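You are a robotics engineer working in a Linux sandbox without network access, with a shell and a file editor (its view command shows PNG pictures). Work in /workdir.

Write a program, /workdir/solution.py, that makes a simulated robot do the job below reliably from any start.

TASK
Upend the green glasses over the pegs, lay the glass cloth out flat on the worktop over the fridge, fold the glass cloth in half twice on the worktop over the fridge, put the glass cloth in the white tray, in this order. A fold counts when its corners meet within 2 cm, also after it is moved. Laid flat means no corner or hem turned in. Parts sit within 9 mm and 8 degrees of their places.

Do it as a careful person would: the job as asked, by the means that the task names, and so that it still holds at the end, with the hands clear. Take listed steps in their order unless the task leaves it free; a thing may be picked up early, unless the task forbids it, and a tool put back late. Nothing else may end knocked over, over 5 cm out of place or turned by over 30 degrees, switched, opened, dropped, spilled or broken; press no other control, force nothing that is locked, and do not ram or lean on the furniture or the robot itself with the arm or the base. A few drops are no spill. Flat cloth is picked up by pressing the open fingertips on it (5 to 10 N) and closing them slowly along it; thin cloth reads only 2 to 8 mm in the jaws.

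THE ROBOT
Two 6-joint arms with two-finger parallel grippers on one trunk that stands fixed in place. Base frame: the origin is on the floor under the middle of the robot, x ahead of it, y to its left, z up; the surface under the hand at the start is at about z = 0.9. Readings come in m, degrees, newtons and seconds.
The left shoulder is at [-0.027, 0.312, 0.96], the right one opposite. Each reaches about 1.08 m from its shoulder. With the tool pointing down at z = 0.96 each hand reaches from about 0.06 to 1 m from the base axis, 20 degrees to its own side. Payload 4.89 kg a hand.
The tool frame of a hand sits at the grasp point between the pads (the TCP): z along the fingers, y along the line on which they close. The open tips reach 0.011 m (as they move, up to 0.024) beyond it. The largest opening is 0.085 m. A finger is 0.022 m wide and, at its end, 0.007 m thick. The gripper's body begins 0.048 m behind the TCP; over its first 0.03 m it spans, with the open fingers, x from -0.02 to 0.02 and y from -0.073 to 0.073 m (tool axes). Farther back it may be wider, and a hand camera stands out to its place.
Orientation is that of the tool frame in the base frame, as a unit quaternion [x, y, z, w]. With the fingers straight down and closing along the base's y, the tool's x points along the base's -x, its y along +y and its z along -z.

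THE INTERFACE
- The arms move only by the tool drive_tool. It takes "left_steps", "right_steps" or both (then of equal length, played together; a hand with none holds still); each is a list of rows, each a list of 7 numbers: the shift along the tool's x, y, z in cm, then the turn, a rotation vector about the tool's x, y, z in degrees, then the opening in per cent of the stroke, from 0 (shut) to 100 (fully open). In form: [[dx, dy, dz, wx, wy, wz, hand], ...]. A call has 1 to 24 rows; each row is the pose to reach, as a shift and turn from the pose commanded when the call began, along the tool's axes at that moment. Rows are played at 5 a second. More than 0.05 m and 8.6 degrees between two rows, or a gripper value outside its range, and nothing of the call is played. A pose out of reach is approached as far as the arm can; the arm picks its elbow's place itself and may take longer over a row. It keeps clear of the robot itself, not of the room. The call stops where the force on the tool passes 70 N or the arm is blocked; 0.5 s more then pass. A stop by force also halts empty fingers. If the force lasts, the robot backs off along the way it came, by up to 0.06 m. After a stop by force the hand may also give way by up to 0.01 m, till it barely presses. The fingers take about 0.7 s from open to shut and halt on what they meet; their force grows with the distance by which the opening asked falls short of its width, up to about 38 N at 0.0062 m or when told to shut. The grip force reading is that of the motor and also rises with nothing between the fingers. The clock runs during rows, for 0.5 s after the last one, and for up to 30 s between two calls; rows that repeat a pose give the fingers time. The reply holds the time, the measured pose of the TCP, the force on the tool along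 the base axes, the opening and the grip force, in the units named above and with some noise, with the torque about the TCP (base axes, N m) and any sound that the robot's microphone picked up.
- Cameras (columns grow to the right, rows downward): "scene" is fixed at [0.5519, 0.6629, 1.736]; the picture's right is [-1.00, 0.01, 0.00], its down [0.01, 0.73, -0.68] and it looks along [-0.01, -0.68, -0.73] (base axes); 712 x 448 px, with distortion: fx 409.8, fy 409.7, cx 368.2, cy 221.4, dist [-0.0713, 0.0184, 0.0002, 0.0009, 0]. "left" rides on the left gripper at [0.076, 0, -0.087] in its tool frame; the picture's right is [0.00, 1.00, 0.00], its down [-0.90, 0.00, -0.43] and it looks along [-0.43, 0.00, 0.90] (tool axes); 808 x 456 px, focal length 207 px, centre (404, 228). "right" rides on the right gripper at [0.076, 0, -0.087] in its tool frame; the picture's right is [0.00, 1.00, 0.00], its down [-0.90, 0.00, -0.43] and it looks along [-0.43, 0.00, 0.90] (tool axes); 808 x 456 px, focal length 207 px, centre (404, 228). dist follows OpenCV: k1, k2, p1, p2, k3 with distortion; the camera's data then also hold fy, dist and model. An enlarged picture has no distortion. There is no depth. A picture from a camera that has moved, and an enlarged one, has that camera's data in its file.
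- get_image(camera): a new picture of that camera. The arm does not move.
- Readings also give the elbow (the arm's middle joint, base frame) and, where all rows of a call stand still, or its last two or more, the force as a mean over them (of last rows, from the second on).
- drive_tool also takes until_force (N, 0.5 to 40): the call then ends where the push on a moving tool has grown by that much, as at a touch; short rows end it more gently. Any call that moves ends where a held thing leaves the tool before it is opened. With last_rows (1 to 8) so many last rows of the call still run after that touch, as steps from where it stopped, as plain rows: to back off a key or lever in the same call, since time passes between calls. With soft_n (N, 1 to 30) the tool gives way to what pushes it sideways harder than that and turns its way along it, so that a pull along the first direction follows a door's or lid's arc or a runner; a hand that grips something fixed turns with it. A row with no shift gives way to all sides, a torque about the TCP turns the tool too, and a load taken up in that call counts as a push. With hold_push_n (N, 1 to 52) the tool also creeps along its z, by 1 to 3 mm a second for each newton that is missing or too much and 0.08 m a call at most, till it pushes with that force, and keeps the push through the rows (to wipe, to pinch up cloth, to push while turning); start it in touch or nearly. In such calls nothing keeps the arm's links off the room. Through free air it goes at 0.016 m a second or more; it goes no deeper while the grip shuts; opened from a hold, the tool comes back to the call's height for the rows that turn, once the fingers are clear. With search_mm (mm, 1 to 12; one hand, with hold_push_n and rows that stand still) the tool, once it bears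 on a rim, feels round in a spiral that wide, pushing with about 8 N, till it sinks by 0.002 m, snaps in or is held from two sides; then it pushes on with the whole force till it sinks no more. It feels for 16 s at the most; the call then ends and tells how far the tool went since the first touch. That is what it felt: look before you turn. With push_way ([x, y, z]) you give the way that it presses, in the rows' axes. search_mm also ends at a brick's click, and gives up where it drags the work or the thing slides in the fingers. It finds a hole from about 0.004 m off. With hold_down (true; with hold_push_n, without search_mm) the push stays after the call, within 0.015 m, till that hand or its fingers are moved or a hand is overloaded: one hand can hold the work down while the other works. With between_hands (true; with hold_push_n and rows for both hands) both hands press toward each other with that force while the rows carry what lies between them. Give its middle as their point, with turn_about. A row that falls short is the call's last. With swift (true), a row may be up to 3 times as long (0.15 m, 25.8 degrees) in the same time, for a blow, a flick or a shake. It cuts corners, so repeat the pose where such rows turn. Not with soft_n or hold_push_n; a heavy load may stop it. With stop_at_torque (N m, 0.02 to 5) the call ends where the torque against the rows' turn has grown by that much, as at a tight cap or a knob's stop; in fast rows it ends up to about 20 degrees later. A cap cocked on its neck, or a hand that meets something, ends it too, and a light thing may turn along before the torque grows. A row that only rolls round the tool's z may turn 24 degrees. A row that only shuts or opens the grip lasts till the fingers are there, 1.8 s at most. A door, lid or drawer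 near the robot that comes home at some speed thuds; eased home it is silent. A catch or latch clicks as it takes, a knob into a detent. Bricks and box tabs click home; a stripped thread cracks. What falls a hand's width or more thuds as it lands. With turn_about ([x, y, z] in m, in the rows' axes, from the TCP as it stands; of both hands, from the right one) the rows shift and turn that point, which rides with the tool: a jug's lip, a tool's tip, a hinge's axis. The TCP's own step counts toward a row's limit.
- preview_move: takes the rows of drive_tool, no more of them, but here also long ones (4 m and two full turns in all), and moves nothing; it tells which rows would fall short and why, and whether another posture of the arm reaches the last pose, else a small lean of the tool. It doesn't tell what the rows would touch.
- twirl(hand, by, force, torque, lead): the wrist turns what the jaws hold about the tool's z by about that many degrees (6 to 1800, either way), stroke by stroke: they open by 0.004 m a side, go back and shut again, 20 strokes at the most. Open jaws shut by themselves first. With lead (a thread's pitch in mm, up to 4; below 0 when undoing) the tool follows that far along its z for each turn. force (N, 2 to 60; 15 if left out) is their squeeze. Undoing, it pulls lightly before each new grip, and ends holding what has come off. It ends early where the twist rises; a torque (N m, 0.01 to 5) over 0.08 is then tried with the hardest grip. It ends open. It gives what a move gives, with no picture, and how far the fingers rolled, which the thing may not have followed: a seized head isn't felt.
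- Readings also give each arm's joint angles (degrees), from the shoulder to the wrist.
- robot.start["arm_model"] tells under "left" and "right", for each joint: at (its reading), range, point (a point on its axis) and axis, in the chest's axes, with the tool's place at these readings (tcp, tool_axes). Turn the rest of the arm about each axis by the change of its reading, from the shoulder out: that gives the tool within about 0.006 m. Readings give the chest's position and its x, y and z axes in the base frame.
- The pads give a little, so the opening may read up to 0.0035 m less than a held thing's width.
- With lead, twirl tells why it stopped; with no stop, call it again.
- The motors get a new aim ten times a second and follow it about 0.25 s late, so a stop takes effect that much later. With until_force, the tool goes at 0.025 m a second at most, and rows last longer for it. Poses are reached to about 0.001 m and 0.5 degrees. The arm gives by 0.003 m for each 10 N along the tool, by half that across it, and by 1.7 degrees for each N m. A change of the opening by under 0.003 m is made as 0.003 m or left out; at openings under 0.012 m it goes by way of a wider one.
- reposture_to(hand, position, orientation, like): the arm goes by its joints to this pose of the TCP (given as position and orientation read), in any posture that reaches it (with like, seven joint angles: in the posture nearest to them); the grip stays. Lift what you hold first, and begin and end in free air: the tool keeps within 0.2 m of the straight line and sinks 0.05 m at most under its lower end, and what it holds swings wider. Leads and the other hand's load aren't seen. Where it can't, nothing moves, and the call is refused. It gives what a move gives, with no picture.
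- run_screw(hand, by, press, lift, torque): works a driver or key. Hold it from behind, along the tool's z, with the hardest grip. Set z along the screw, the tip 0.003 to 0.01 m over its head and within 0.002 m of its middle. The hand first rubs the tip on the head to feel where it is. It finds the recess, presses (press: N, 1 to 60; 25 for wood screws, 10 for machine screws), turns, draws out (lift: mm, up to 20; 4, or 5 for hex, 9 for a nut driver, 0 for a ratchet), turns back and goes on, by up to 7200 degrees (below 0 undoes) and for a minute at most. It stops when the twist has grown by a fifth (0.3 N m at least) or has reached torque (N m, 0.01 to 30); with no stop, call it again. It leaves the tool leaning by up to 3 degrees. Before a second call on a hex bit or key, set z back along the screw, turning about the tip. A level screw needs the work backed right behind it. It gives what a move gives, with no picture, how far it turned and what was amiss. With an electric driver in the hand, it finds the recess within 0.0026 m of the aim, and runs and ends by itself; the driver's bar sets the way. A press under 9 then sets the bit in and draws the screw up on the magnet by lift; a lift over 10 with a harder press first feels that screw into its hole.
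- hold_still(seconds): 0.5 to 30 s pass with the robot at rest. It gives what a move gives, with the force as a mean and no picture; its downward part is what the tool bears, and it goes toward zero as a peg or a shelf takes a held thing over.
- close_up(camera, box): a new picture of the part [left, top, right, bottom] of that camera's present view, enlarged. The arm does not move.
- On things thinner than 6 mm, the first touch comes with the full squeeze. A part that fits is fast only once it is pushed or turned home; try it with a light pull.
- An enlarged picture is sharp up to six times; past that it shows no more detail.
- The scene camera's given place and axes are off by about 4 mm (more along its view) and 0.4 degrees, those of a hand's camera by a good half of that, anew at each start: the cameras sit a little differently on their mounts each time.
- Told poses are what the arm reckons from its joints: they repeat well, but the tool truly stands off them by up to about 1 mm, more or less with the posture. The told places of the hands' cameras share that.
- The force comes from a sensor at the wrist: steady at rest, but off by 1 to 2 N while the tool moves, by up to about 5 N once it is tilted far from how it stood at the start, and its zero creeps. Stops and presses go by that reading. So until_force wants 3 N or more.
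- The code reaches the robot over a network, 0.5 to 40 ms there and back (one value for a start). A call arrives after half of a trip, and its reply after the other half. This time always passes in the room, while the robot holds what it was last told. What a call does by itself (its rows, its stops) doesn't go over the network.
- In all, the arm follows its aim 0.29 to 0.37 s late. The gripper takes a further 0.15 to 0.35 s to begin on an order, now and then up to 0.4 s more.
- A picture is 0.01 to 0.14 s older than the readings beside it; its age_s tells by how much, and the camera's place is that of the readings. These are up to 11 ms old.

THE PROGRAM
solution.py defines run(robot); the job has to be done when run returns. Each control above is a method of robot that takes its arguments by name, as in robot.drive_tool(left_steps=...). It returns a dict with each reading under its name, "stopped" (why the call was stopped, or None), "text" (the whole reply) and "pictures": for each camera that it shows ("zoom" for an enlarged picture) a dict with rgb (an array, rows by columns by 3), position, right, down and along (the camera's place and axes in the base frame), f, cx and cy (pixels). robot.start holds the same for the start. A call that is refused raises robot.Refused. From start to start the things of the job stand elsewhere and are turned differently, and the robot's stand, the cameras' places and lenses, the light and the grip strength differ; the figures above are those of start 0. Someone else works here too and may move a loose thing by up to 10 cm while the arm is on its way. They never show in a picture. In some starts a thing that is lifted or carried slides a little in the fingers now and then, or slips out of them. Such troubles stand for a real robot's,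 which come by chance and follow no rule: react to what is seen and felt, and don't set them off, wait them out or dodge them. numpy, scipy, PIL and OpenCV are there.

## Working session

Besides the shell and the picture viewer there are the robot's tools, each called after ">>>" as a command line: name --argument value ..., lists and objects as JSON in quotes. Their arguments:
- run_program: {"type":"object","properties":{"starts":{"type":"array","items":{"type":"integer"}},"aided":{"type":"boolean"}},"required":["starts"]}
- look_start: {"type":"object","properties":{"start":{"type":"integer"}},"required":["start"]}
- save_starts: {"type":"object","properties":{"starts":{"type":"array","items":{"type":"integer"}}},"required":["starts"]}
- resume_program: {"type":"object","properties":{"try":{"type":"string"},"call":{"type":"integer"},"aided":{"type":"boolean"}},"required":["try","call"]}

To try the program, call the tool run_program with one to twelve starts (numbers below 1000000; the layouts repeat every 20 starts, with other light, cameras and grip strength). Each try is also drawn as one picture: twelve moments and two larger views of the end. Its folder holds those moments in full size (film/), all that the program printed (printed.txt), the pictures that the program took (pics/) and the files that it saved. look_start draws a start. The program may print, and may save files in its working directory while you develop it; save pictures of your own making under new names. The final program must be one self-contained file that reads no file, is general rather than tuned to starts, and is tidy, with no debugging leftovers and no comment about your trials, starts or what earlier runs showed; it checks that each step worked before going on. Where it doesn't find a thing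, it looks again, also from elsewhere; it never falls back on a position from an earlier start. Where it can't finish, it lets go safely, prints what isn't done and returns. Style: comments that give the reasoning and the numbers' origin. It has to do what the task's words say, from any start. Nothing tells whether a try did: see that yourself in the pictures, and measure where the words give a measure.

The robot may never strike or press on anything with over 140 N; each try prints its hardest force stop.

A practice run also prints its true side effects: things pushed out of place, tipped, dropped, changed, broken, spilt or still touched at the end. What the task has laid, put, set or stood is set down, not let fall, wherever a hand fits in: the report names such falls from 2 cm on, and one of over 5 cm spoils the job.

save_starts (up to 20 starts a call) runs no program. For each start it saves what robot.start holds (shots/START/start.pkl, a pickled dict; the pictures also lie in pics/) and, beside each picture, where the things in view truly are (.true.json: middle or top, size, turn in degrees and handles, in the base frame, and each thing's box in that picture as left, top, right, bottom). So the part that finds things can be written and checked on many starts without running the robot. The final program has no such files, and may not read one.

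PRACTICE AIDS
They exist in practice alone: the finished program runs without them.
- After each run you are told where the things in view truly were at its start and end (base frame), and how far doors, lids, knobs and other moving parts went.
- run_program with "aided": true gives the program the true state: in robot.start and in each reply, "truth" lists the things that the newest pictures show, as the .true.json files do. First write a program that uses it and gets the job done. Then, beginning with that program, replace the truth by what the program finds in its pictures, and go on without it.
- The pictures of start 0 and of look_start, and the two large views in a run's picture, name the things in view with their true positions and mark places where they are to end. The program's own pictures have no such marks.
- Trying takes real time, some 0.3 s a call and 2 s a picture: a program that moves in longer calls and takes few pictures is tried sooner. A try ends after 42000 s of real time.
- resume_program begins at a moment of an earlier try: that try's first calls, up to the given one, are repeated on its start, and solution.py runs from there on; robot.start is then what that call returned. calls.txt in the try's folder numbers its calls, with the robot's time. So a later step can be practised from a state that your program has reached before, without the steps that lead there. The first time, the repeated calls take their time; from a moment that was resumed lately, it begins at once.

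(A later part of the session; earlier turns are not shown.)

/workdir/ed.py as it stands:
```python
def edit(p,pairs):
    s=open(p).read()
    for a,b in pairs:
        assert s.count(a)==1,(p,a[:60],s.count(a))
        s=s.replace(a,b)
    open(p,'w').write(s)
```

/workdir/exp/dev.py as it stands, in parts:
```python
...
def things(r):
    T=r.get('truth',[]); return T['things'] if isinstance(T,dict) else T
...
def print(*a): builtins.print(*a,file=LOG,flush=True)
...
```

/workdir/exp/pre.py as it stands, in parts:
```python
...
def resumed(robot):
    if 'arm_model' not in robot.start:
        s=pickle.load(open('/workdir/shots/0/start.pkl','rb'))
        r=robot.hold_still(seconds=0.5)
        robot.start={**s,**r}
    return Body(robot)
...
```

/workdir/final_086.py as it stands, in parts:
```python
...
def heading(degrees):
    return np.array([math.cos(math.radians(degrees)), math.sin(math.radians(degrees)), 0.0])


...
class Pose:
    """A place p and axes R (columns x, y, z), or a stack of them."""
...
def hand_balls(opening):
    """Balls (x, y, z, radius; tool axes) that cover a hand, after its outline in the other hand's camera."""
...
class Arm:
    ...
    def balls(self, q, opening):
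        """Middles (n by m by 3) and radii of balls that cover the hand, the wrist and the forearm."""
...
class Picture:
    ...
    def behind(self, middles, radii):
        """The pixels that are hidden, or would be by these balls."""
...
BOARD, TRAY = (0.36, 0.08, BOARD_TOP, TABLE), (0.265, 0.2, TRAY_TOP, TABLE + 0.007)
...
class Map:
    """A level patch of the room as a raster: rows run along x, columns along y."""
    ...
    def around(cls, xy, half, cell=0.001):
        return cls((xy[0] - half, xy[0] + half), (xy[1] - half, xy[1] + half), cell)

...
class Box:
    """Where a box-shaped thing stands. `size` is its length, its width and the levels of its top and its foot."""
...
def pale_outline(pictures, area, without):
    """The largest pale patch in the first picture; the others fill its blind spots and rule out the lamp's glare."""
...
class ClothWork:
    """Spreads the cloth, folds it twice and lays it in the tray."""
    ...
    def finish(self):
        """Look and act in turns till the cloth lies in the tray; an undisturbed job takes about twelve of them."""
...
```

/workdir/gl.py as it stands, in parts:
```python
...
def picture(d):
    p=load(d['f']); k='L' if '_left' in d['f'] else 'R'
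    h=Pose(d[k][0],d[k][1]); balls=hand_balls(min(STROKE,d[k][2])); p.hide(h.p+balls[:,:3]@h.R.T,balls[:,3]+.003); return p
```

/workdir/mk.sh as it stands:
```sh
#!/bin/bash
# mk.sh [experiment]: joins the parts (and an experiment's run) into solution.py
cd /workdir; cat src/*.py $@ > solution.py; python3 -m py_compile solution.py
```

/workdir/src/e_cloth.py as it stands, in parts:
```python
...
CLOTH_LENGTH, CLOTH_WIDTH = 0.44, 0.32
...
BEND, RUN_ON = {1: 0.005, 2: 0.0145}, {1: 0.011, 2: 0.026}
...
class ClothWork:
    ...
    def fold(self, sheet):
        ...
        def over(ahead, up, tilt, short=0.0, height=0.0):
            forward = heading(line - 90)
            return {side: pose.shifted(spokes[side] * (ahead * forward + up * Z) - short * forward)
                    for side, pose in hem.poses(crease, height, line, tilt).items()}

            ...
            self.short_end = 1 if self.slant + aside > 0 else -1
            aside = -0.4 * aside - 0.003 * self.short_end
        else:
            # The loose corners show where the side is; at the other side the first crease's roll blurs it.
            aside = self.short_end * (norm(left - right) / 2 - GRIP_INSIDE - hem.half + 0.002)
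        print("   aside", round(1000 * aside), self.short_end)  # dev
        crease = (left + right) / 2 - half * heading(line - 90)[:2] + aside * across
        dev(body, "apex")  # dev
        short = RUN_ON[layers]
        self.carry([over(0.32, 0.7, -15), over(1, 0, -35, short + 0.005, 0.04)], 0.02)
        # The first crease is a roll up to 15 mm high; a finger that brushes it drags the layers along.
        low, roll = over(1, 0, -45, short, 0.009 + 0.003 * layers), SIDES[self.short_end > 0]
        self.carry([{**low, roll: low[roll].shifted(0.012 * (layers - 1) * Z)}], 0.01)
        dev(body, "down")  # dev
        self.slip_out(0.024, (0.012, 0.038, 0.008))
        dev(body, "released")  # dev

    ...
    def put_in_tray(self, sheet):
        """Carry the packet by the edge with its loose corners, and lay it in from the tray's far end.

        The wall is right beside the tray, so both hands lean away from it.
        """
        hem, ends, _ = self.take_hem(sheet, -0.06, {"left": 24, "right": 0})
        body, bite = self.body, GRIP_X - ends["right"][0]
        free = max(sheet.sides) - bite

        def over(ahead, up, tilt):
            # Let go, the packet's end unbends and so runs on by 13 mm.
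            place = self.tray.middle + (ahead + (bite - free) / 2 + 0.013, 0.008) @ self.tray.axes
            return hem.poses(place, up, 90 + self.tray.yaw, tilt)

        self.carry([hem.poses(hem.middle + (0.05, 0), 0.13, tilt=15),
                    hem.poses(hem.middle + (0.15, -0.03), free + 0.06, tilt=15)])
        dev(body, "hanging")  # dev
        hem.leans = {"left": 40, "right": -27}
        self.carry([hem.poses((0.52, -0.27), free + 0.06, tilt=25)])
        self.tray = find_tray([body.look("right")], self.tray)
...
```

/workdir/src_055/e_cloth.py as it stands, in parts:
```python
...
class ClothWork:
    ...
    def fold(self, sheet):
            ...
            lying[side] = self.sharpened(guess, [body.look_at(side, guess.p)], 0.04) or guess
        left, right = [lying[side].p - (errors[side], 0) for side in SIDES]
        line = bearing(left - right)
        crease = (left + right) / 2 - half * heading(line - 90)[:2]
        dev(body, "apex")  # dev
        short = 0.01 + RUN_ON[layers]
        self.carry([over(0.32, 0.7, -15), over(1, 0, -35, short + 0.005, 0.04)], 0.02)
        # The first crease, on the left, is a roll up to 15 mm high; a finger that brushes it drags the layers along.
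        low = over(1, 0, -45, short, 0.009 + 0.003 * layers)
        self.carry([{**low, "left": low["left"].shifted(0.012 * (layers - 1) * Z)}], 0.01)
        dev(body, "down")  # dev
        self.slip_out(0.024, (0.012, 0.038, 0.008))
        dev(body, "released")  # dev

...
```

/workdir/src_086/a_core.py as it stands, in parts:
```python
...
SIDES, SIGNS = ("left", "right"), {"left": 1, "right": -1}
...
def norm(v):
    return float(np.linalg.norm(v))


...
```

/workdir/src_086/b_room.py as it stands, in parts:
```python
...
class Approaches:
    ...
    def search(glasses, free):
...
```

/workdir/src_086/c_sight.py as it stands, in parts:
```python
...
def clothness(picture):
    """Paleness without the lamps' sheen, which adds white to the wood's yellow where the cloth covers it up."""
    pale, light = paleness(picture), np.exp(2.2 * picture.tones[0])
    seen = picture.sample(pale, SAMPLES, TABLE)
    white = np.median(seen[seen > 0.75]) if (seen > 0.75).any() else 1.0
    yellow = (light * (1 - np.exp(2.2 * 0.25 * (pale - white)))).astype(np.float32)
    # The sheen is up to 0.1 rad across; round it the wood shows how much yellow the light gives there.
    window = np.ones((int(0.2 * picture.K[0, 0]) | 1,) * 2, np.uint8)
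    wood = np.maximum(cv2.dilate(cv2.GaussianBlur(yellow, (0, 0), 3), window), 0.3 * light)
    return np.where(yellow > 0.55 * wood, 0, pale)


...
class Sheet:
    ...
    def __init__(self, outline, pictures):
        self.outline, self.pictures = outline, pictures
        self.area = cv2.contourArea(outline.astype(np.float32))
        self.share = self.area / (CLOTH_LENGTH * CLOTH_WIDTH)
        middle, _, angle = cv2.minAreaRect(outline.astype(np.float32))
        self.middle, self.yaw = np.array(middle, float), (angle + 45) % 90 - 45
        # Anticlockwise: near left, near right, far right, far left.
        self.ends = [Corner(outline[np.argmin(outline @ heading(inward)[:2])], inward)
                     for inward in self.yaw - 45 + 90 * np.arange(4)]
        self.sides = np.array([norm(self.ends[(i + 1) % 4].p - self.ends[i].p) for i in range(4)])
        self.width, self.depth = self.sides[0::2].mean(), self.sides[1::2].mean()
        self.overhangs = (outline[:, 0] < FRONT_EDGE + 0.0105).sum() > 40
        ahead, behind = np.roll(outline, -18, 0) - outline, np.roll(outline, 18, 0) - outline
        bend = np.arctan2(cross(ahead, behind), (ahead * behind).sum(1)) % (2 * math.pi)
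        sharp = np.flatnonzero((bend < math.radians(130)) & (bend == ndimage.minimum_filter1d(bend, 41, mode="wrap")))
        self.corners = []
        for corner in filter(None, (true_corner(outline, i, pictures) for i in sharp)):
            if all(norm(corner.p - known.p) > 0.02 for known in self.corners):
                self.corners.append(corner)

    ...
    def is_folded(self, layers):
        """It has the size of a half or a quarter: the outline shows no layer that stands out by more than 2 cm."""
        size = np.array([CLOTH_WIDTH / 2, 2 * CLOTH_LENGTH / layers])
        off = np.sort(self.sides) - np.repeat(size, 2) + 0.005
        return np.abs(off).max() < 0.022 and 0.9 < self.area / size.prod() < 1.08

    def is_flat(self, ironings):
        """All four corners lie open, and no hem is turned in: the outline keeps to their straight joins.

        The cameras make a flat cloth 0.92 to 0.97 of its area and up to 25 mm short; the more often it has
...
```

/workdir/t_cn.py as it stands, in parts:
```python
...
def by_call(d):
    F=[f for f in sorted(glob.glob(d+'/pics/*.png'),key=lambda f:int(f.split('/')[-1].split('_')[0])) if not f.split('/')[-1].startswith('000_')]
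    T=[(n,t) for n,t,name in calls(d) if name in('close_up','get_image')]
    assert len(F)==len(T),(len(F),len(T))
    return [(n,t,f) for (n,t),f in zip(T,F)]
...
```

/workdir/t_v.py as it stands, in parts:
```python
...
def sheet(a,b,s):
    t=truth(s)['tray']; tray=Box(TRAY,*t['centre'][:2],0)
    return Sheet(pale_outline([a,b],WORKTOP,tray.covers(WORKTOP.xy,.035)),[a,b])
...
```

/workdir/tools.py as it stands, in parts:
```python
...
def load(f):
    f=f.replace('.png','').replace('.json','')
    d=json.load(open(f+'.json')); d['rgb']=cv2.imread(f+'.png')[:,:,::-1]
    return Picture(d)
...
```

View /workdir/v/a.png

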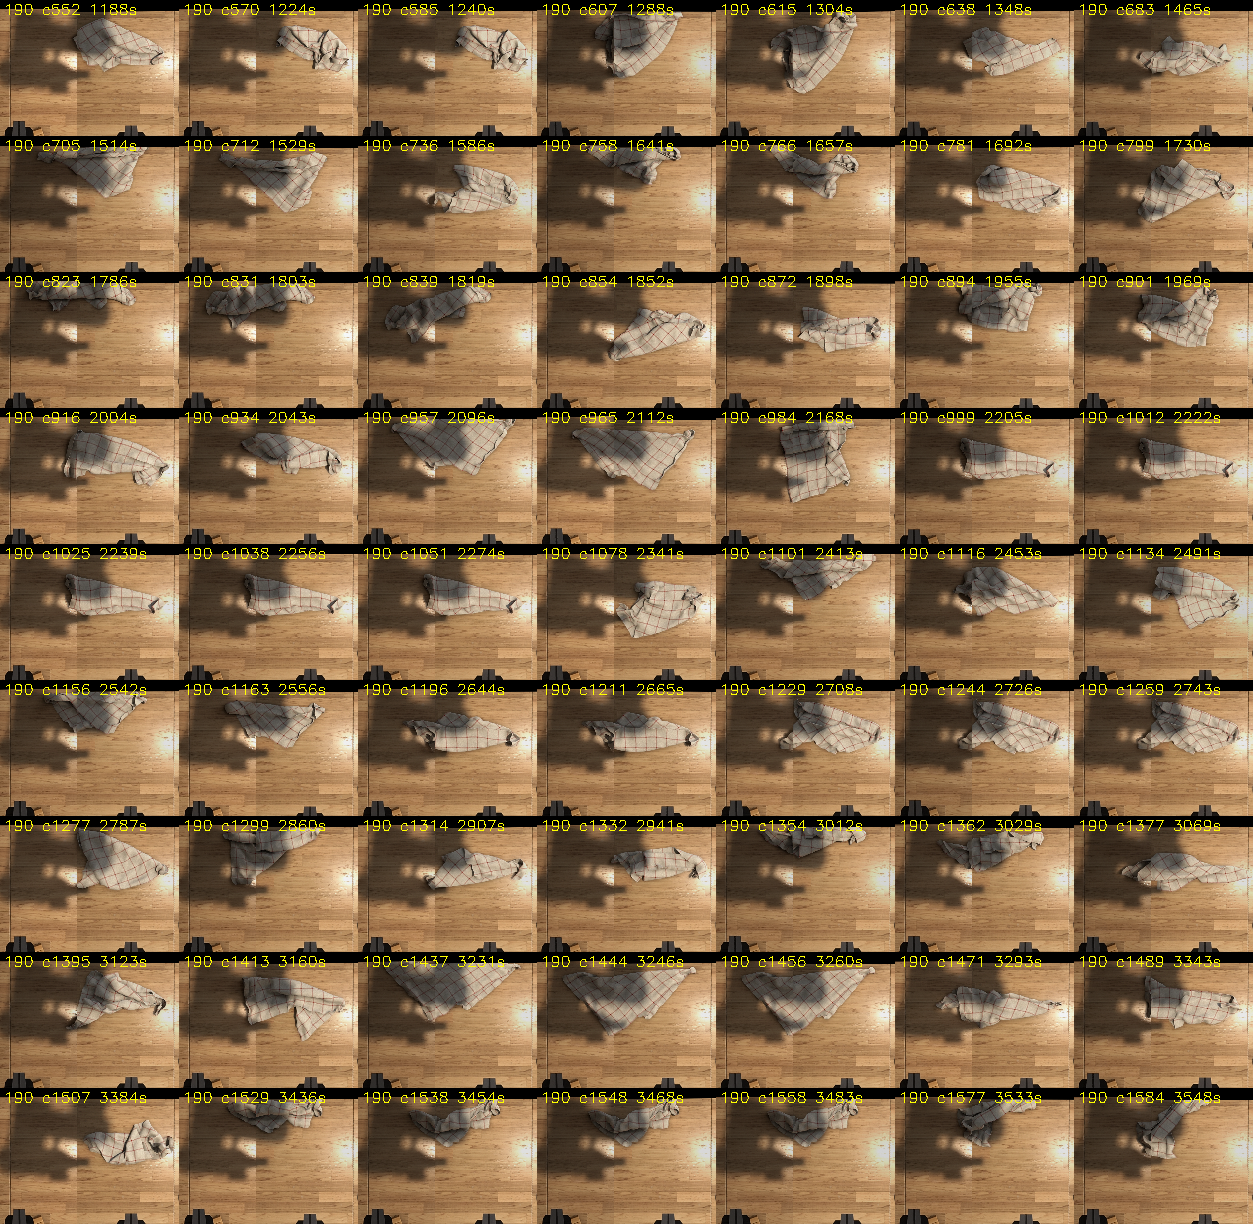

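```bash
cd /workdir && python - <<'E'
from ed import edit
edit('src/c_sight.py',[
("""    return np.where(yellow > 0.55 * wood, 0, pale)
""","""    pale = np.where((yellow > 0.55 * wood) | picture.hidden, 0, pale).astype(np.float32)
    # Under a warm lamp, shade makes wood and cloth alike up to 0.4 paler; so the cloth nearby sets the scale.
    nearby = cv2.dilate(cv2.GaussianBlur(pale, (0, 0), 3), window[::2, ::2])
    return pale / np.clip(nearby, 1, 1.4)
"""),
("""        middle, _, angle = cv2.minAreaRect(outline.astype(np.float32))
""","""        middle, self.box, angle = cv2.minAreaRect(outline.astype(np.float32))
"""),
('''        """It has the size of a half or a quarter: the outline shows no layer that stands out by more than 2 cm."""
        size = np.array([CLOTH_WIDTH / 2, 2 * CLOTH_LENGTH / layers])
        off = np.sort(self.sides) - np.repeat(size, 2) + 0.005
        return np.abs(off).max() < 0.022 and 0.9 < self.area / size.prod() < 1.08
''','''        """It has the size of a half or a quarter: the outline shows no layer that stands out by more than 2 cm.

        A crease stands up as a roll. Seen at a slant, that adds some 8 mm to the box and shifts the ends by up to 2 cm.
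        """
        size = np.array([CLOTH_WIDTH / 2, 2 * CLOTH_LENGTH / layers])
        return (np.abs(np.sort(self.box) - size - 0.008).max() < 0.02 and 0.9 < self.area / size.prod() < 1.08
                and np.abs(np.sort(self.sides) - np.repeat(size, 2) + 0.005).max() < 0.03)
''')])
edit('src/e_cloth.py',[
("""        free = max(sheet.sides) - bite

""","""        free = max(sheet.sides) - bite
        # The tray's floor is barely wider than the packet; loose corners that ride up its wall come apart.
        aside = 0.003 + 0.005 * self.short_end

"""),
("(ahead + (bite - free) / 2 + 0.013, 0.008)","(ahead + (bite - free) / 2 + 0.013, aside)")])
E
grep -n "clothness(" src/*.py; cat exp/e53.py; cat m.sh; sed -n 352,393p runs/086_start188/calls.txt | tr '\n' ';'
```

```text
src/c_sight.py:40:def clothness(picture):
src/c_sight.py:466:    views = [picture.sample(clothness(picture), area.xy, TABLE + 0.002) for picture in pictures]
src/c_sight.py:485:    outside = (picture.sample(clothness(picture), area.xy, TRAY_TOP)[around] > CLOTH_LIKE).mean()

def run(robot):
    global dev
    b=resumed(robot); ims=[]
    t=[t for t in things(b.last) if t['name']=='white tray'][0]
    W=ClothWork(b,Box(TRAY,*(np.array(t['centre'][:2])+(0,.003)),t['yaw']),[]); W.layers=4; W.facing=True
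    old=dev
    def dev(b,n='',crops=()):
        old(b,n)
        if n in ('scooped','sinking','laid','end'):
            for s in SIDES: ims.append(cv2.resize(b.look(s,[254,130,554,300]).rgb[:,:,::-1],(442,250)))
            p=Picture(b.note(b.robot.get_image(camera='scene'))['pictures']['scene']); u,v=p.pixels(at(W.tray.middle-(.03,0),TABLE+.04) if n!='scooped' else b.fingertips('left'))
            ims.append(cv2.resize(b.look('scene',[u-60,v-37,u+60,v+37]).rgb[:,:,::-1],(400,250)))
    W.finish()
    cv2.imwrite('film_a.png',np.vstack([np.hstack(ims[k:k+3]) for k in range(0,len(ims),3)]))
    builtins.print(*[l[:190] for l in open('log.txt') if not l.startswith('   S')])
#!/bin/bash
cd /workdir; ./mk.sh exp/dev.py "$@"
352 747.8 s drive_tool;353 752.6 s drive_tool;354 752.6 s close_up;355 752.6 s close_up;356 755.1 s drive_tool;357 758.8 s drive_tool;358 760.7 s drive_tool;359 764.0 s drive_tool;360 767.2 s drive_tool;361 768.1 s drive_tool;362 769.3 s drive_tool;363 774.5 s drive_tool;364 774.5 s close_up;365 774.5 s close_up;366 777.0 s drive_tool;367 780.3 s drive_tool;368 782.2 s drive_tool;369 784.1 s drive_tool;370 786.4 s drive_tool;371 787.7 s drive_tool;372 791.2 s drive_tool;373 791.2 s close_up;374 791.3 s close_up;375 793.4 s drive_tool;376 795.3 s drive_tool;377 797.6 s drive_tool;378 800.7 s drive_tool;379 803.0 s drive_tool;380 804.1 s drive_tool;381 807.0 s drive_tool;382 810.2 s drive_tool;383 810.2 s get_image;384 813.0 s drive_tool;385 816.7 s drive_tool;386 820.5 s drive_tool;387 821.8 s drive_tool;388 823.5 s drive_tool;389 825.0 s drive_tool;390 830.0 s drive_tool;391 832.1 s drive_tool;392 834.6 s drive_tool;393 834.6 s close_up;
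```

```bash
cd /workdir && cat > t_z6.py <<'E'
from t_cn import *
import builtins, multiprocessing as mp
new=ns['clothness']; o={}
exec(open('final_086.py').read(),o); old=o['clothness']
def one(d):
    cv2.setNumThreads(1); out=[]
    for n,t,f in by_call(d):
        if not 165<n<400: continue
        p=load(f)
        if p.p[2]>1.28 or p.p[1]<-.42: continue
        h=Pose(p.p,np.eye(3)); c=p.p[:2]
        if 'zoom' not in f:
            Rt=p.R@np.array([[0,1,0],[-.9,0,-.43],[-.43,0,.9]]); hp=p.p-Rt@np.array([.076,0,-.087]); balls=hand_balls(.048)
            p.hidden=p.behind(hp+balls[:,:3]@Rt.T,balls[:,3]+.006)
        else: c=(p.p+p.R[:,2]*(.9-p.p[2])/p.R[2,2])[:2]
        area=Map.around(c,.11); r=[]
        for g in (old,new):
            ns['clothness']=g; r.append(pale_outline([p],area,np.zeros(area.xy.shape[:2],bool)))
        if r[0] is None or r[1] is None: continue
        H=np.array([heading(a)[:2] for a in range(0,360,45)]).T
        out.append((d[5:],n,float(np.abs((r[0]@H).max(0)-(r[1]@H).max(0)).max())))
    return out
if __name__=='__main__':
    with mp.Pool(2) as p: R=sum(p.map(one,sorted(glob.glob('runs/083_*')+glob.glob('runs/086_*'))),[])
    builtins.print(len(R),np.percentile([r[2] for r in R],[50,90,97,100]),[(a,b,round(c*1000)) for a,b,c in R if c>.004])
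E
timeout 550 python t_z6.py
cat > exp/e54.py <<'E'

def run(robot):
    b=resumed(robot)
    t=[t for t in things(b.last) if t['name']=='white tray']
    W=ClothWork(b,Box(TRAY,.484,-.483,3),[]); W.layers=4; W.facing=True; W.short_end=-1
    W.finish()
    builtins.print(*[l[:190] for l in open('log.txt') if not l.startswith('   S')])
E
./m.sh exp/e54.py
```

```text
488 [0.    0.    0.001 0.123] [('083_start183', 302, 73), ('086_start190', 181, 123), ('086_start190', 261, 4), ('086_start190', 263, 5), ('086_start190', 299, 5), ('086_start190', 317, 8), ('086_start190', 348, 40), ('086_start190', 351, 31), ('086_start190', 378, 7)]
```

```bash
cd /workdir && cat > t_z7.py <<'E'
from t_cn import *
new=ns['clothness']; o={}
exec(open('final_086.py').read(),o); old=o['clothness']; ims=[]
for d,c in (('083_start183',302),('086_start190',181),('086_start190',299)):
    f=[f for n,t,f in by_call('runs/'+d) if n==c][0]; p=load(f); row=[p.rgb[:,:,::-1]]
    for g in (old,new): row.append(np.dstack([(g(p)>.44).astype(np.uint8)*255]*3))
    ims.append(cv2.resize(np.hstack(row),(1380,260)))
cv2.imwrite('v/a.png',np.vstack(ims))
E
python t_z7.py
```

```text
(no output)
```

View /workdir/v/a.png

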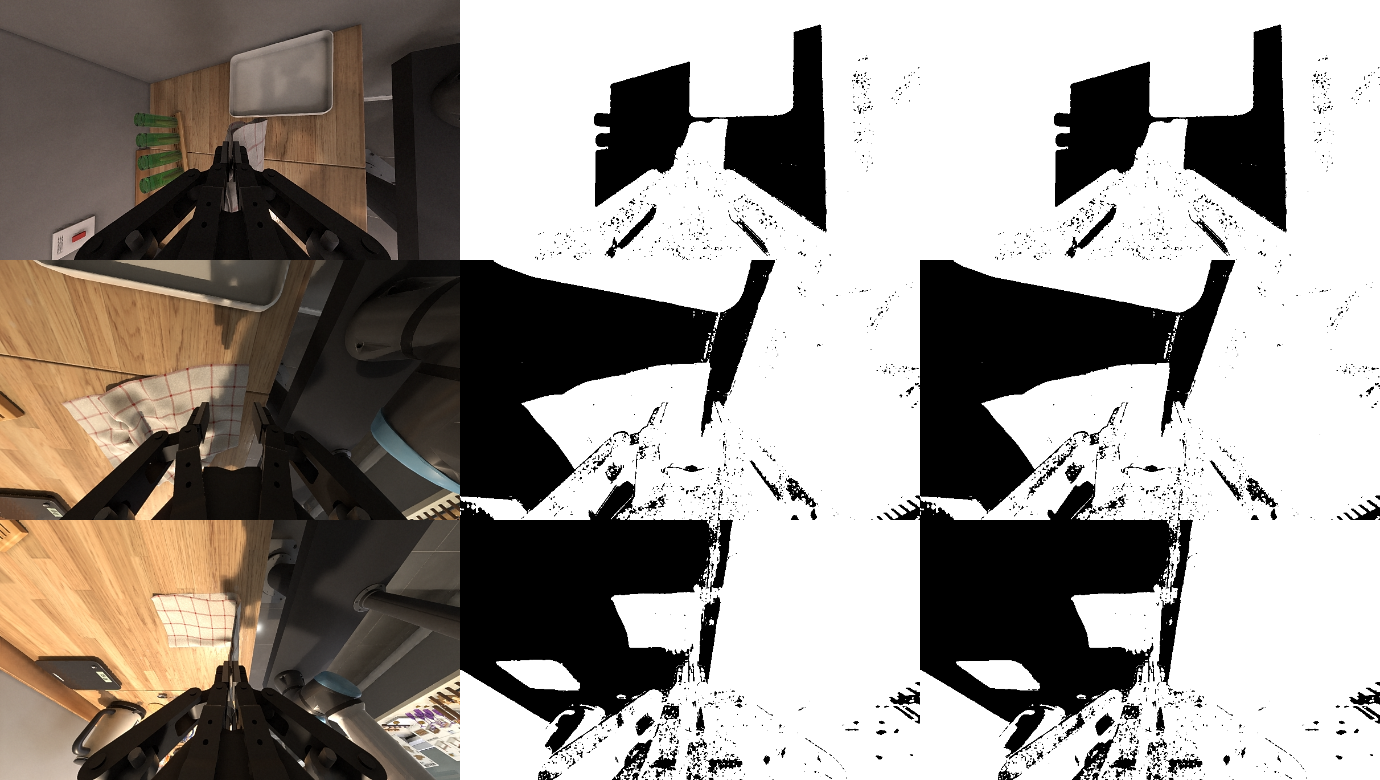

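>>> resume_program --try "086_start188" --call 363 --aided true

```text
start 188: the program ran to its end; ended at 834 s after 40 calls; force stops 0; side effects: none; picture: runs/087_start188/film.png
truly, at the start (base frame, m): peg board middle [0.878, -0.253, 0.947], turned -71.0 degrees; green juice glass middle [0.691, -0.169, 0.97], turned -112.0 degrees; green juice glass middle [0.734, -0.26, 0.97], turned -104.0 degrees; green juice glass middle [0.724, -0.355, 0.97], turned -76.0 degrees; green juice glass middle [0.701, -0.437, 0.97], turned -95.0 degrees; green juice glass middle [0.667, -0.529, 0.97], turned -84.0 degrees; glass cloth middle [0.473, -0.271, 0.916], its own corners [[0.364, -0.347, 0.901], [0.594, -0.361, 0.903], [0.588, -0.199, 0.901], [0.357, -0.215, 0.901]], 28% lying open; worktop over the fridge top [0.57, 0.06, 0.9], turned -90.0 degrees; cloth tray top [0.484, -0.485, 0.904], turned 3.0 degrees; white tray middle [0.484, -0.485, 0.915], turned 3.0 degrees
truly, at the end (base frame, m): peg board middle [0.878, -0.253, 0.947], turned -71.0 degrees; green juice glass middle [0.857, -0.19, 0.986], turned -149.0 degrees; green juice glass middle [0.837, -0.124, 0.986], turned -126.0 degrees; green juice glass middle [0.926, -0.39, 0.986], turned -65.0 degrees; green juice glass middle [0.901, -0.323, 0.986], turned 157.0 degrees; green juice glass middle [0.879, -0.256, 0.986], turned 135.0 degrees; glass cloth middle [0.479, -0.488, 0.909], its own corners [[0.368, -0.412, 0.917], [0.383, -0.418, 0.905], [0.375, -0.415, 0.906], [0.371, -0.414, 0.911]], 26% lying open; worktop over the fridge top [0.57, 0.06, 0.9], turned -90.0 degrees; cloth tray top [0.484, -0.485, 0.904], turned 3.0 degrees; white tray middle [0.484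, -0.485, 0.915], turned 3.0 degrees; small wine glass middle [0.62, 0.495, 0.976], turned -90.0 degrees
truly, parts that move: kitchen scale tare button slides from 0 (shut) to 2 (open) mm: -0 at the start, -0 to -0 on the way, -0 at the end; fridge wall switch turns from 0 (shut) to 14 (open) degrees: -0 at the start, -0 to -0 on the way, -0 at the end; kettle switch turns from 0 (shut) to 14 (open) degrees: 0 at the start, 0 to 0 on the way, 0 at the end
776 survey L(570,210,335)w0.0 R(561,-231,326)w0.0 T 0.26 (343,45,11) (359,41,1) (354,45,2) (348,44,7) G 6 6 all 19
    line 0.06100000000000001
 786 shoved L(362,-60,3)w85.6 R(450,-300,289)w85.3 T 0.25 (270,24,4) (286,19,-1) (281,23,-1) (275,22,3) G 5 6 all 17
    over 0.12 0.25 5
    over 0.17 0.29 -1
 791 edge (-2,3) (273,21) (273,-136) L(302,-5,77)w85.3 R(304,-114,79)w85.3 T 0.25 (269,24,3) (286,19,-2) (280,23,-2) (274,22,2) G 5 7 all 18
 802 scooped L(295,-1,8)w7.3 R(296,-112,6)w4.3 T 0.24 (277,23,37) (285,19,15) (281,22,23) (278,21,30) G 7 9 all 24
    span 0.107 [-0.5 -1.   0.4] [1.  2.2 0.1]
 808 hanging L(445,-34,259)w4.1 R(445,-142,259)w3.5 T 0.06 (437,-10,291) (440,-14,269) (439,-10,278) (437,-12,286) G 5 10 all 23
    tray (484,-483)
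 813 over L(650,-424,247)w4.1 R(656,-530,248)w3.5 T 0.07 (630,-392,265) (643,-402,248) (637,-395,255) (633,-395,261) G 6 12 all 24
 817 sinking L(492,-431,60)w4.1 R(497,-538,61)w3.5 T 0.21 (475,-399,80) (486,-409,62) (481,-403,69) (477,-403,75) G 7 10 all 23
 820 laid L(407,-435,24)w4.1 R(413,-542,25)w4.1 T 0.22 (396,-403,48) (402,-413,28) (399,-407,36) (397,-407,44) G 6 10 all 23
 832 end L(451,150,275)w30.0 R(500,-400,225)w30.0 T 0.26 (368,-412,17) (383,-418,5) (375,-415,6) (371,-414,11) G 7 9 all 20
    in tray 0.93 0.0
```

```bash
cd /workdir; cat t_f4.py; grep -A14 '== fold2' runs/075_start1027/log.txt | cut -c1-200; grep -B6 '== fold2' runs/075_start1027/log.txt | cut -c1-200; grep -n "def dev_sheet" -A8 exp/dev.py
```

```text
import glob,re,sys,numpy as np
print('run se | depthErr | overhang est-true | tipErr(x,y) | lowerMove | top-hand: down rel | top1,top2,low1,low2 rel. to longest low (x) (y) z | gap')
R=[]
for f in sorted(glob.glob('runs/*/log.txt')):
    if int(f[5:8])<int(sys.argv[1]): continue
    t=open(f).read()
    if '== fold2' not in t: continue
    pre,t=t.rsplit('== fold2',1); L=t.split('== tray')[0].split('\n'); g=lambda key:[l for l in L if f' {key} ' in l]
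    if not g('released') or ' T ' not in g('released')[0]: continue
    N=lambda s:np.array(re.findall(r'\((-?\d+),(-?\d+),(-?\d+)\)',s),int); N2=lambda s:np.array(re.findall(r'\((-?\d+),(-?\d+)\)',s),int)
    C=lambda k:N(g(k)[-1].split(' T ')[1]); H=lambda k:N(g(k)[-1].split(' T ')[0])
    se=int(g('aside')[-1].split()[-1]); E=C('edge'); top=np.argsort(E[:,0])[:2]; low=np.argsort(E[:,0])[2:]
    top=top[np.argsort(E[top,2])]; low=low[np.argsort(-E[low,2])]
    side=0 if E[top[0],1]>60 else 1; sg=1-2*side
    e=N2(g('edge')[-1]); err=e[0][side]; est=298-e[1+side][0]; tr=np.hypot(298-E[top,0],np.minimum(E[top,2]-2,0))
    tips=[N2(l)[1] for l in g('tip')]; tip=tips[0] if side==0 else tips[-1]; A=C('apex')
    S=[l for l in pre.split('\n') if l.startswith('   S')][-1]; sides=[int(v) for v in re.search(r'\(([\d,]+)\)',S).group(1).split(',')]
    D,Rl=C('down'),C('released'); ref=Rl[low,0].max(); ry=Rl[low,1].mean(); o=np.r_[top,low]
    Dr=C('drawn'); print(f[5:-8].replace('start',''),sg,'top',top,'len',E[low[::-1],0]-298+tr.round().astype(int),'est',298-e[1:,0],'tips',tips[0][0],tips[-1][0],'drawn',Dr[top[0],[0,2]],'apex',A[top[0],[0,2]],A[low,0],H('apex')[:,2],'down',H('down')[:,0]-A[low,0].max(),'=>',Rl[top,0].max()-ref)
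    R.append(Rl[o]*(1,sg,1))
== fold2
   line 0.06250000000000001
308 shoved L(367,59,2)w85.6 R(450,-300,288)w85.3 T 0.52 (279,137,-4) (709,135,1) (718,140,3) (280,139,1) G 5 10 all 439
   over 0.21 0.26 4
   over 0.22 0.28 -3
313 edge (-2,3) (279,143) (283,-16) L(303,117,76)w85.3 R(303,2,79)w85.3 T 0.53 (279,137,-5) (709,135,1) (718,140,3) (279,139,0) G 5 10 all 439
323 scooped L(295,121,6)w2.7 R(295,6,6)w2.7 T 0.51 (282,134,23) (703,134,1) (710,140,3) (283,137,24) G 3 9 all 429
   span 0.112 [ 0.3 -1.7 -0.6] [-0.1  1.2  0.1]
328 drawn L(197,121,109)w2.4 R(194,8,111)w2.4 T 0.45 (196,134,131) (559,130,1) (566,136,3) (197,136,130) G 2 9 all 392
   tip (575,142) (564,139)
   tip (575,-14) (578,-16)
   aside 2 1
332 apex L(379,119,222)w2.4 R(380,8,226)w2.4 T 0.25 (379,132,244) (559,130,1) (566,136,3) (380,135,243) G 3 9 all 305
337 down L(544,118,14)w2.4 R(555,5,26)w2.4 T 0.25 (559,131,31) (556,131,1) (563,137,3) (557,133,28) G 4 9 all 30
342 released L(548,155,110)w23.5 R(558,-33,123)w23.5 T 0.27 (576,129,7) (558,131,1) (565,137,2) (576,132,3) G 5 9 all 19
277 released L(517,255,108)w23.5 R(516,-220,107)w23.5 T 0.53 (527,240,1) (528,-194,1) (533,-203,3) (530,238,2) G 4 10 all 443
   S 0.502 (442,154,442,155) (371,-212)50S77 (527,-206)135L89 (524,238)-132S91 (367,231)-43L89
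282 survey L(571,210,336)w0.0 R(562,-230,324)w0.0 T 0.53 (527,240,1) (528,-194,1) (533,-203,3) (530,238,2) G 4 10 all 443
292 shoved L(388,80,1)w86.1 R(700,77,1)w86.4 T 0.52 (320,159,1) (752,147,1) (761,153,3) (322,161,2) G 3 11 all 441
   S 0.499 (158,441,154,441) (318,1)42L64 (762,-4)141S71 (760,150)-141L88 (317,160)-42S88
299 survey L(570,210,336)w0.0 R(560,-231,325)w0.0 T 0.52 (320,159,1) (752,148,1) (762,154,3) (322,161,2) G 3 12 all 442
== fold2
21:def dev_sheet(b,S):
22-    print('   S',round(S.area/.44/.32,3),mm(S.sides),*[f"{mm(c.p)}{c.heading:.0f}{'L' if c.long_first else 'S'}{c.free*1000:.0f}" for c in S.corners]); dev(b,'survey')
23-def resumed(robot):
24-    if 'arm_model' not in robot.start:
25-        s=pickle.load(open('/workdir/shots/0/start.pkl','rb'))
26-        robot.start={**s,**robot.hold_still(seconds=0.5)}
27-    b=Body(robot); b.note(robot.get_image(camera='scene')); return b
28-class FakeTray:
29-    middle=np.array([.454,-.483]); yaw=-1
```

```bash
cd /workdir && cat > t_f5.py <<'E'
import glob,re,sys,numpy as np
rows=[]
for f in sorted(glob.glob('runs/*/log.txt')):
    if int(f[5:8])<int(sys.argv[1]): continue
    t=open(f).read()
    if '== fold2' not in t: continue
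    pre,t=t.rsplit('== fold2',1); L=t.split('== tray')[0].split('\n'); g=lambda key:[l for l in L if f' {key} ' in l]
    if not g('released') or ' T ' not in g('released')[0]: continue
    N=lambda s:np.array(re.findall(r'\((-?\d+),(-?\d+),(-?\d+)\)',s),int); N2=lambda s:np.array(re.findall(r'\((-?\d+),(-?\d+)\)',s),int)
    C=lambda k:N(g(k)[-1].split(' T ')[1]); H=lambda k:N(g(k)[-1].split(' T ')[0])
    asd,se=map(int,g('aside')[-1].split()[-2:]); E=C('edge'); top=np.argsort(E[:,0])[:2]; low=np.argsort(E[:,0])[2:]
    top=top[np.argsort(E[top,2])]; low=low[np.argsort(-E[low,2])]
    side=0 if E[top[0],1]>60 else 1
    A,D,Rl=C('apex'),C('down'),C('released'); hd=H('down')[side]; ha=H('apex')[side]
    bite=np.linalg.norm((A[top].mean(0)-ha)[[0,2]])
    S=[l for l in L if l.startswith('   S')]
    line=float(g('line')[0].split()[-1])*1000
    rows.append((top[0],f"{f[5:-8].replace('start',''):9} se{se:2} top{top} line {line:.1f} aside {asd:3} bite {bite:.0f} apexz {ha[2]} far-hand {A[low,0].mean()-ha[0]:.0f} down: far-hand {D[low,0].mean()-hd[0]:.0f} dx(other) {H('down')[1-side,0]-hd[0]:3} dy {(hd[1]-ha[1])*(1-2*side):3} runon {Rl[top,0].mean()-hd[0]-bite:4.1f} => {Rl[top,0].mean()-Rl[low,0].mean():5.1f} {S[-1].split()[2] if S else ''}"))
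for r in sorted(rows): print(r[1])
E
python t_f5.py 58
```

```text
058_118   se-1 top[0 3] line 63.0 aside   4 bite 20 apexz 219 far-hand 186 down: far-hand 12 dx(other)   8 dy -11 runon  9.5 =>  14.0 (162,206,168,211)
059_118   se-1 top[0 3] line 62.5 aside  -3 bite 27 apexz 212 far-hand 192 down: far-hand 28 dx(other)   9 dy  -9 runon  8.5 =>   6.5 (163,213,154,211)
061_134   se-1 top[0 3] line 63.5 aside  -1 bite 22 apexz 218 far-hand 190 down: far-hand 17 dx(other)  -4 dy  -1 runon  3.5 =>   7.5 (156,218,157,210)
075_1027  se 1 top[0 3] line 62.5 aside   2 bite 22 apexz 222 far-hand 184 down: far-hand 16 dx(other)  11 dy  -1 runon 10.5 =>  14.5 (160,217,153,218)
075_1032  se 1 top[0 3] line 63.0 aside   5 bite 27 apexz 210 far-hand 192 down: far-hand 26 dx(other)   9 dy  -8 runon 10.5 =>  11.5 (151,214,145,215)
058_112   se 1 top[2 1] line 62.0 aside   1 bite 20 apexz 220 far-hand 192 down: far-hand 22 dx(other)  -4 dy  12 runon  4.5 =>   1.5 (170,217,158,220)
058_113   se 1 top[2 1] line 59.0 aside   0 bite 20 apexz 220 far-hand 192 down: far-hand 24 dx(other)   4 dy   9 runon  3.5 =>  -0.5 (150,214,148,218)
058_114   se 1 top[2 1] line 60.0 aside   1 bite 20 apexz 218 far-hand 192 down: far-hand 24 dx(other)  -1 dy  13 runon  4.0 =>   0.0 (159,218,148,221)
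058_115   se 1 top[2 1] line 59.0 aside   1 bite 22 apexz 219 far-hand 189 down: far-hand 23 dx(other)   0 dy  21 runon  4.0 =>   3.0 (155,221,146,220)
058_116   se 1 top[2 1] line 59.5 aside   3 bite 23 apexz 218 far-hand 190 down: far-hand 24 dx(other)   2 dy  19 runon  2.0 =>   1.0 (162,217,152,220)
058_117   se 1 top[2 1] line 60.5 aside   2 bite 19 apexz 220 far-hand 193 down: far-hand 22 dx(other)  -2 dy   5 runon  5.0 =>   0.5 (157,218,153,219)
058_119   se 1 top[2 1] line 59.5 aside   2 bite 26 apexz 214 far-hand 190 down: far-hand 30 dx(other)   5 dy  17 runon  1.5 =>  -2.5 (161,213,157,216)
058_120   se 1 top[2 1] line 60.0 aside   2 bite 20 apexz 225 far-hand 188 down: far-hand 16 dx(other)  -8 dy  18 runon  4.0 =>   7.0 (158,210,152,225)
058_122   se-1 top[2 1] line 59.5 aside   0 bite 26 apexz 218 far-hand 178 down: far-hand 10 dx(other)  -8 dy  19 runon -1.0 =>  14.5 (159,221,150,212)
058_123   se 1 top[2 1] line 62.0 aside   3 bite 20 apexz 219 far-hand 194 down: far-hand 22 dx(other)  -5 dy  12 runon  4.5 =>   2.0 (159,222,150,220)
061_124   se-1 top[2 1] line 60.0 aside  -3 bite 21 apexz 212 far-hand 197 down: far-hand 29 dx(other)   2 dy  13 runon  3.0 =>  -6.0 (165,216,148,219)
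061_127   se 1 top[2 1] line 58.5 aside   1 bite 22 apexz 222 far-hand 186 down: far-hand 18 dx(other)   1 dy  17 runon  3.0 =>   6.0 (156,220,158,220)
061_128   se-1 top[2 1] line 53.5 aside  -4 bite 22 apexz 222 far-hand 180 down: far-hand 20 dx(other)   5 dy  22 runon -0.0 =>   1.5 (158,213,157,216)
061_130   se 1 top[2 1] line 61.0 aside   2 bite 16 apexz 229 far-hand 188 down: far-hand 16 dx(other)  -8 dy   2 runon  4.0 =>   4.0 (158,219,146,221)
061_132   se-1 top[2 1] line 61.0 aside  -2 bite 22 apexz 220 far-hand 184 down: far-hand 21 dx(other)   4 dy  25 runon  1.0 =>   1.5 (162,221,151,220)
063_146   se-1 top[2 1] line 59.5 aside  -2 bite 20 apexz 220 far-hand 194 down: far-hand 20 dx(other) -15 dy  -2 runon  2.0 =>   2.5 (173,217,153,221)
075_1020  se 1 top[2 1] line 61.0 aside   3 bite 19 apexz 222 far-hand 190 down: far-hand 22 dx(other)   3 dy  17 runon  5.0 =>   2.0 (152,211,141,222)
075_1021  se 1 top[2 1] line 60.0 aside   3 bite 21 apexz 220 far-hand 192 down: far-hand 21 dx(other)   3 dy  18 runon  3.5 =>   3.0 (155,220,144,222)
075_1023  se 1 top[2 1] line 61.0 aside   2 bite 16 apexz 223 far-hand 192 down: far-hand 21 dx(other)  -7 dy   5 runon  4.5 =>   0.0 (158,220,154,222)
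075_1029  se 1 top[2 1] line 61.5 aside   1 bite 18 apexz 225 far-hand 191 down: far-hand 20 dx(other)   0 dy   7 runon  5.5 =>   3.5 (159,221,147,221)
075_1031  se 1 top[2 1] line 61.0 aside   2 bite 20 apexz 219 far-hand 192 down: far-hand 28 dx(other)  -3 dy   9 runon  5.0 =>  -3.0 (151,213,151,219)
075_1036  se 1 top[2 1] line 61.0 aside   2 bite 18 apexz 220 far-hand 195 down: far-hand 23 dx(other)  -3 dy   8 runon  5.0 =>  -0.5 (156,210,158,222)
075_1038  se 1 top[2 1] line 60.0 aside  -2 bite 26 apexz 212 far-hand 196 down: far-hand 28 dx(other)   1 dy  13 runon  2.5 =>   0.0 (157,212,145,220)
```

```bash
cd /workdir && python t_f5.py 56 | python -c "
import sys,re,numpy as np
R=[]
for l in sys.stdin:
    m=re.search(r'top\[(\d).*bite (\d+) apexz (\d+).*down: far-hand (-?\d+) dx\(other\) +(-?\d+) dy +(-?\d+) runon +(-?[\d.]+) => +(-?[\d.]+)',l)
    R.append([float(v) for v in m.groups()]+[int(l[:3])])
    if l.startswith('056'): print(l.strip())
R=np.array(R); top,bite,z,fh,dx,dy,run,ov,rn=R.T
for sel in (rn>=58,rn>0):
  for name,X in dict(none=[],dy=[dy],dydx=[dy,dx],all=[dy,dx,fh-bite],top=[dy,dx,top==0],z=[dy,dx,fh-bite,z+bite-240]).items():
    A=np.c_[tuple([np.ones(len(R))]+X)][sel]; c=np.linalg.lstsq(A,run[sel],rcond=None)[0]; print(name,c.round(2),(run[sel]-A@c).std().round(2))
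"; diff <(grep -n "^BEND" src_083/e_cloth.py) <(grep -n "^BEND" src/e_cloth.py)
```

```text
056_101   se 1 top[2 1] line 58.5 aside  -8 bite 24 apexz 224 far-hand 182 down: far-hand -6 dx(other) -26 dy   3 runon  2.5 =>  31.0 (154,212,172,203)
056_102   se 1 top[2 1] line 58.5 aside   1 bite 25 apexz 204 far-hand 208 down: far-hand 39 dx(other)   3 dy  12 runon  4.5 =>  -9.5 (150,212,152,222)
056_104   se 1 top[2 1] line 60.5 aside   1 bite 23 apexz 216 far-hand 192 down: far-hand 28 dx(other)   5 dy  20 runon  3.5 =>  -1.5 (157,217,151,220)
056_105   se 1 top[2 1] line 54.0 aside   6 bite 20 apexz 211 far-hand 201 down: far-hand 33 dx(other)   4 dy  20 runon  4.5 =>  -8.5 (156,210,159,216)
056_107   se 1 top[2 1] line 59.0 aside  -1 bite 20 apexz 219 far-hand 196 down: far-hand 24 dx(other)   5 dy  16 runon  3.5 =>  -1.0 (151,217,144,217)
056_108   se 1 top[2 1] line 59.5 aside   1 bite 16 apexz 211 far-hand 208 down: far-hand 31 dx(other)  -2 dy  15 runon  3.5 => -11.0 (158,212,147,225)
056_109   se 1 top[2 1] line 62.0 aside   2 bite 15 apexz 218 far-hand 200 down: far-hand 25 dx(other)  -3 dy  10 runon  6.0 =>  -4.0 (155,220,148,225)
none [4.23] 2.74
dy [ 6.28 -0.21] 1.81
dydx [ 6.16 -0.2   0.18] 1.47
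all [ 6.16 -0.2   0.18  0.05] 1.46
top [ 6.18 -0.2   0.18 -0.05] 1.47
z [ 6.2  -0.22  0.18  0.1   0.16] 1.42
none [4.19] 2.49
dy [ 6.17 -0.19] 1.79
dydx [ 6.29 -0.2   0.15] 1.42
all [ 6.31 -0.2   0.14  0.03] 1.4
top [ 6.26 -0.19  0.15  0.08] 1.42
z [ 6.31 -0.2   0.14  0.03 -0.  ] 1.4
1c1
< 34:BEND, RUN_ON = {1: 0.005, 2: 0.017}, {1: 0.011, 2: 0.025}
---
> 34:BEND, RUN_ON = {1: 0.005, 2: 0.0145}, {1: 0.011, 2: 0.026}
```

```bash
cd /workdir && python - <<'E'
from ed import edit
edit('src/e_cloth.py',[
("""        short = RUN_ON[layers]
""","""        short, (loose, roll) = RUN_ON[layers], SIDES[::self.short_end]
        if layers == 2:
            # A slanted strip's crease turns, and pays out cloth toward the loose corners: by about a fifth of the
            # hands' way toward the roll's side, and of the lead that the hand on that side has.
            goal = over(1, 0, 0)
            sideways, lead = (body.aim[loose].p - goal[loose].p)[1] * self.short_end, (goal[roll].p - goal[loose].p)[0]
            short += np.clip(0.003 + 0.2 * sideways + 0.16 * lead, -0.004, 0.008)
            print("   short", round(1000 * sideways), round(1000 * lead), round(1000 * short))  # dev
"""),
("""        low, roll = over(1, 0, -45, short, 0.009 + 0.003 * layers), SIDES[self.short_end > 0]
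""","""        low = over(1, 0, -45, short, 0.009 + 0.003 * layers)
""")])
E
cat > exp/e54.py <<'E'

def run(robot):
    b=resumed(robot)
    W=ClothWork(b,Box(TRAY,.484,-.483,3),[]); W.layers=2; W.short_end=-1
    W.finish()
    builtins.print(*[l[:190] for l in open('log.txt') if not l.startswith('   S')])
E
./m.sh exp/e54.py
```

```text
(no output)
```

>>> resume_program --try "086_start188" --call 325 --aided true

```text
start 188: the program ran to its end; ended at 833 s after 88 calls; force stops 0; side effects: none; picture: runs/088_start188/film.png
truly, at the start (base frame, m): peg board middle [0.878, -0.253, 0.947], turned -71.0 degrees; green juice glass middle [0.691, -0.169, 0.97], turned -112.0 degrees; green juice glass middle [0.734, -0.26, 0.97], turned -104.0 degrees; green juice glass middle [0.724, -0.355, 0.97], turned -76.0 degrees; green juice glass middle [0.701, -0.437, 0.97], turned -95.0 degrees; green juice glass middle [0.667, -0.529, 0.97], turned -84.0 degrees; glass cloth middle [0.473, -0.271, 0.916], its own corners [[0.364, -0.347, 0.901], [0.594, -0.361, 0.903], [0.588, -0.199, 0.901], [0.357, -0.215, 0.901]], 28% lying open; worktop over the fridge top [0.57, 0.06, 0.9], turned -90.0 degrees; cloth tray top [0.484, -0.485, 0.904], turned 3.0 degrees; white tray middle [0.484, -0.485, 0.915], turned 3.0 degrees
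truly, at the end (base frame, m): peg board middle [0.878, -0.253, 0.947], turned -71.0 degrees; green juice glass middle [0.857, -0.19, 0.986], turned -149.0 degrees; green juice glass middle [0.837, -0.124, 0.986], turned -126.0 degrees; green juice glass middle [0.926, -0.39, 0.986], turned -65.0 degrees; green juice glass middle [0.901, -0.323, 0.986], turned 157.0 degrees; green juice glass middle [0.879, -0.256, 0.986], turned 135.0 degrees; glass cloth middle [0.486, -0.484, 0.909], its own corners [[0.374, -0.415, 0.919], [0.388, -0.414, 0.905], [0.379, -0.413, 0.905], [0.378, -0.415, 0.912]], 25% lying open; worktop over the fridge top [0.57, 0.06, 0.9], turned -90.0 degrees; cloth tray top [0.484, -0.485, 0.904], turned 3.0 degrees; white tray middle [0.484, -0.485, 0.915], turned 3.0 degrees
truly, parts that move: kitchen scale tare button slides from 0 (shut) to 2 (open) mm: -0 at the start, -0 to -0 on the way, -0 at the end; fridge wall switch turns from 0 (shut) to 14 (open) degrees: -0 at the start, -0 to -0 on the way, -0 at the end; kettle switch turns from 0 (shut) to 14 (open) degrees: 0 at the start, 0 to 0 on the way, 0 at the end
4.8 T 0.5 (279,-20,-6) (712,-3,1) (718,-7,1) (280,-14,2) G 10 7 all 439
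    over 0.2 0.24 -1
    over 0.26 0.13 0
 721 edge (-2,3) (280,135) (279,-17) L(301,115,77)w84.8 R(303,4,79)w84.8 T 0.51 (278,-19,-6) (711,-3,1) (718,-7,1) (279,-14,2) G 9 8 all 440
 731 scooped L(293,113,4)w4.9 R(296,5,7)w2.4 T 0.51 (281,-17,27) (703,-2,1) (709,-5,1) (282,-12,26) G 5 7 all 429
    span 0.107 [-0.4 -1.   0.1] [ 0.1  2.6 -0.6]
 737 drawn L(198,112,108)w2.4 R(200,6,107)w2.4 T 0.44 (199,-16,134) (564,-5,1) (571,-9,1) (200,-11,132) G 5 8 all 395
    tip (574,138) (577,142)
    tip (574,-21) (576,-11)
    aside -3 -1
 740 apex L(379,112,220)w2.4 R(380,5,218)w2.4 T 0.26 (380,-16,244) (564,-5,1) (571,-9,1) (381,-11,242) G 5 8 all 309
    short 4 5 31
 746 down L(547,118,27)w2.4 R(542,9,14)w2.4 T 0.25 (560,-12,33) (565,-5,1) (571,-9,2) (559,-8,30) G 5 7 all 33
 750 released L(552,156,123)w23.5 R(547,-28,110)w23.5 T 0.25 (576,-8,13) (565,-5,1) (571,-9,2) (573,-7,8) G 6 7 all 17
 755 survey L(570,209,336)w0.0 R(561,-230,325)w0.0 T 0.25 (576,-8,13) (565,-5,1) (571,-9,2) (573,-7,8) G 6 7 all 17
 == tray
 770 shoved L(450,-31,3)w86.4 R(451,-300,275)w0.0 T 0.25 (344,46,12) (356,43,1) (351,47,2) (349,44,9) G 6 6 all 17
 777 survey L(571,210,336)w0.0 R(561,-229,325)w0.0 T 0.25 (343,46,13) (356,43,1) (350,48,2) (348,45,8) G 7 8 all 18
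    line 0.06150000000000001
 787 shoved L(363,-60,3)w85.6 R(451,-299,289)w85.3 T 0.26 (272,24,2) (285,19,-4) (280,24,-5) (276,21,0) G 5 7 all 15
    over 0.12 0.24 4
    over 0.17 0.28 0
 792 edge (-2,3) (272,21) (272,-136) L(302,-6,77)w85.3 R(303,-114,80)w85.3 T 0.26 (271,23,1) (285,19,-5) (280,23,-6) (275,21,0) G 5 6 all 16
 801 scooped L(294,-2,6)w8.4 R(295,-113,5)w4.9 T 0.24 (277,22,34) (283,18,14) (278,21,22) (277,19,26) G 9 10 all 21
    span 0.109 [-0.4  0.3  0.7] [ 0.8  0.7 -0.2]
 807 hanging L(444,-34,259)w5.1 R(445,-141,258)w4.3 T 0.06 (437,-11,290) (438,-14,271) (437,-11,280) (437,-14,284) G 7 10 all 19
    tray (484,-483)
 812 over L(649,-422,249)w5.1 R(656,-530,250)w4.3 T 0.07 (629,-393,267) (641,-401,251) (634,-396,258) (632,-398,262) G 8 11 all 22
 816 sinking L(494,-431,61)w5.1 R(500,-539,63)w4.3 T 0.2 (476,-401,82) (486,-409,65) (480,-404,72) (479,-406,76) G 8 10 all 21
 819 laid L(409,-434,25)w5.1 R(415,-543,26)w4.3 T 0.23 (399,-405,49) (403,-412,30) (400,-408,39) (400,-409,43) G 7 10 all 21
 830 end L(449,149,277)w30.0 R(500,-399,227)w30.5 T 0.25 (374,-415,19) (388,-414,5) (379,-413,5) (378,-415,12) G 8 9 all 20
    in tray 0.93 0.0
```

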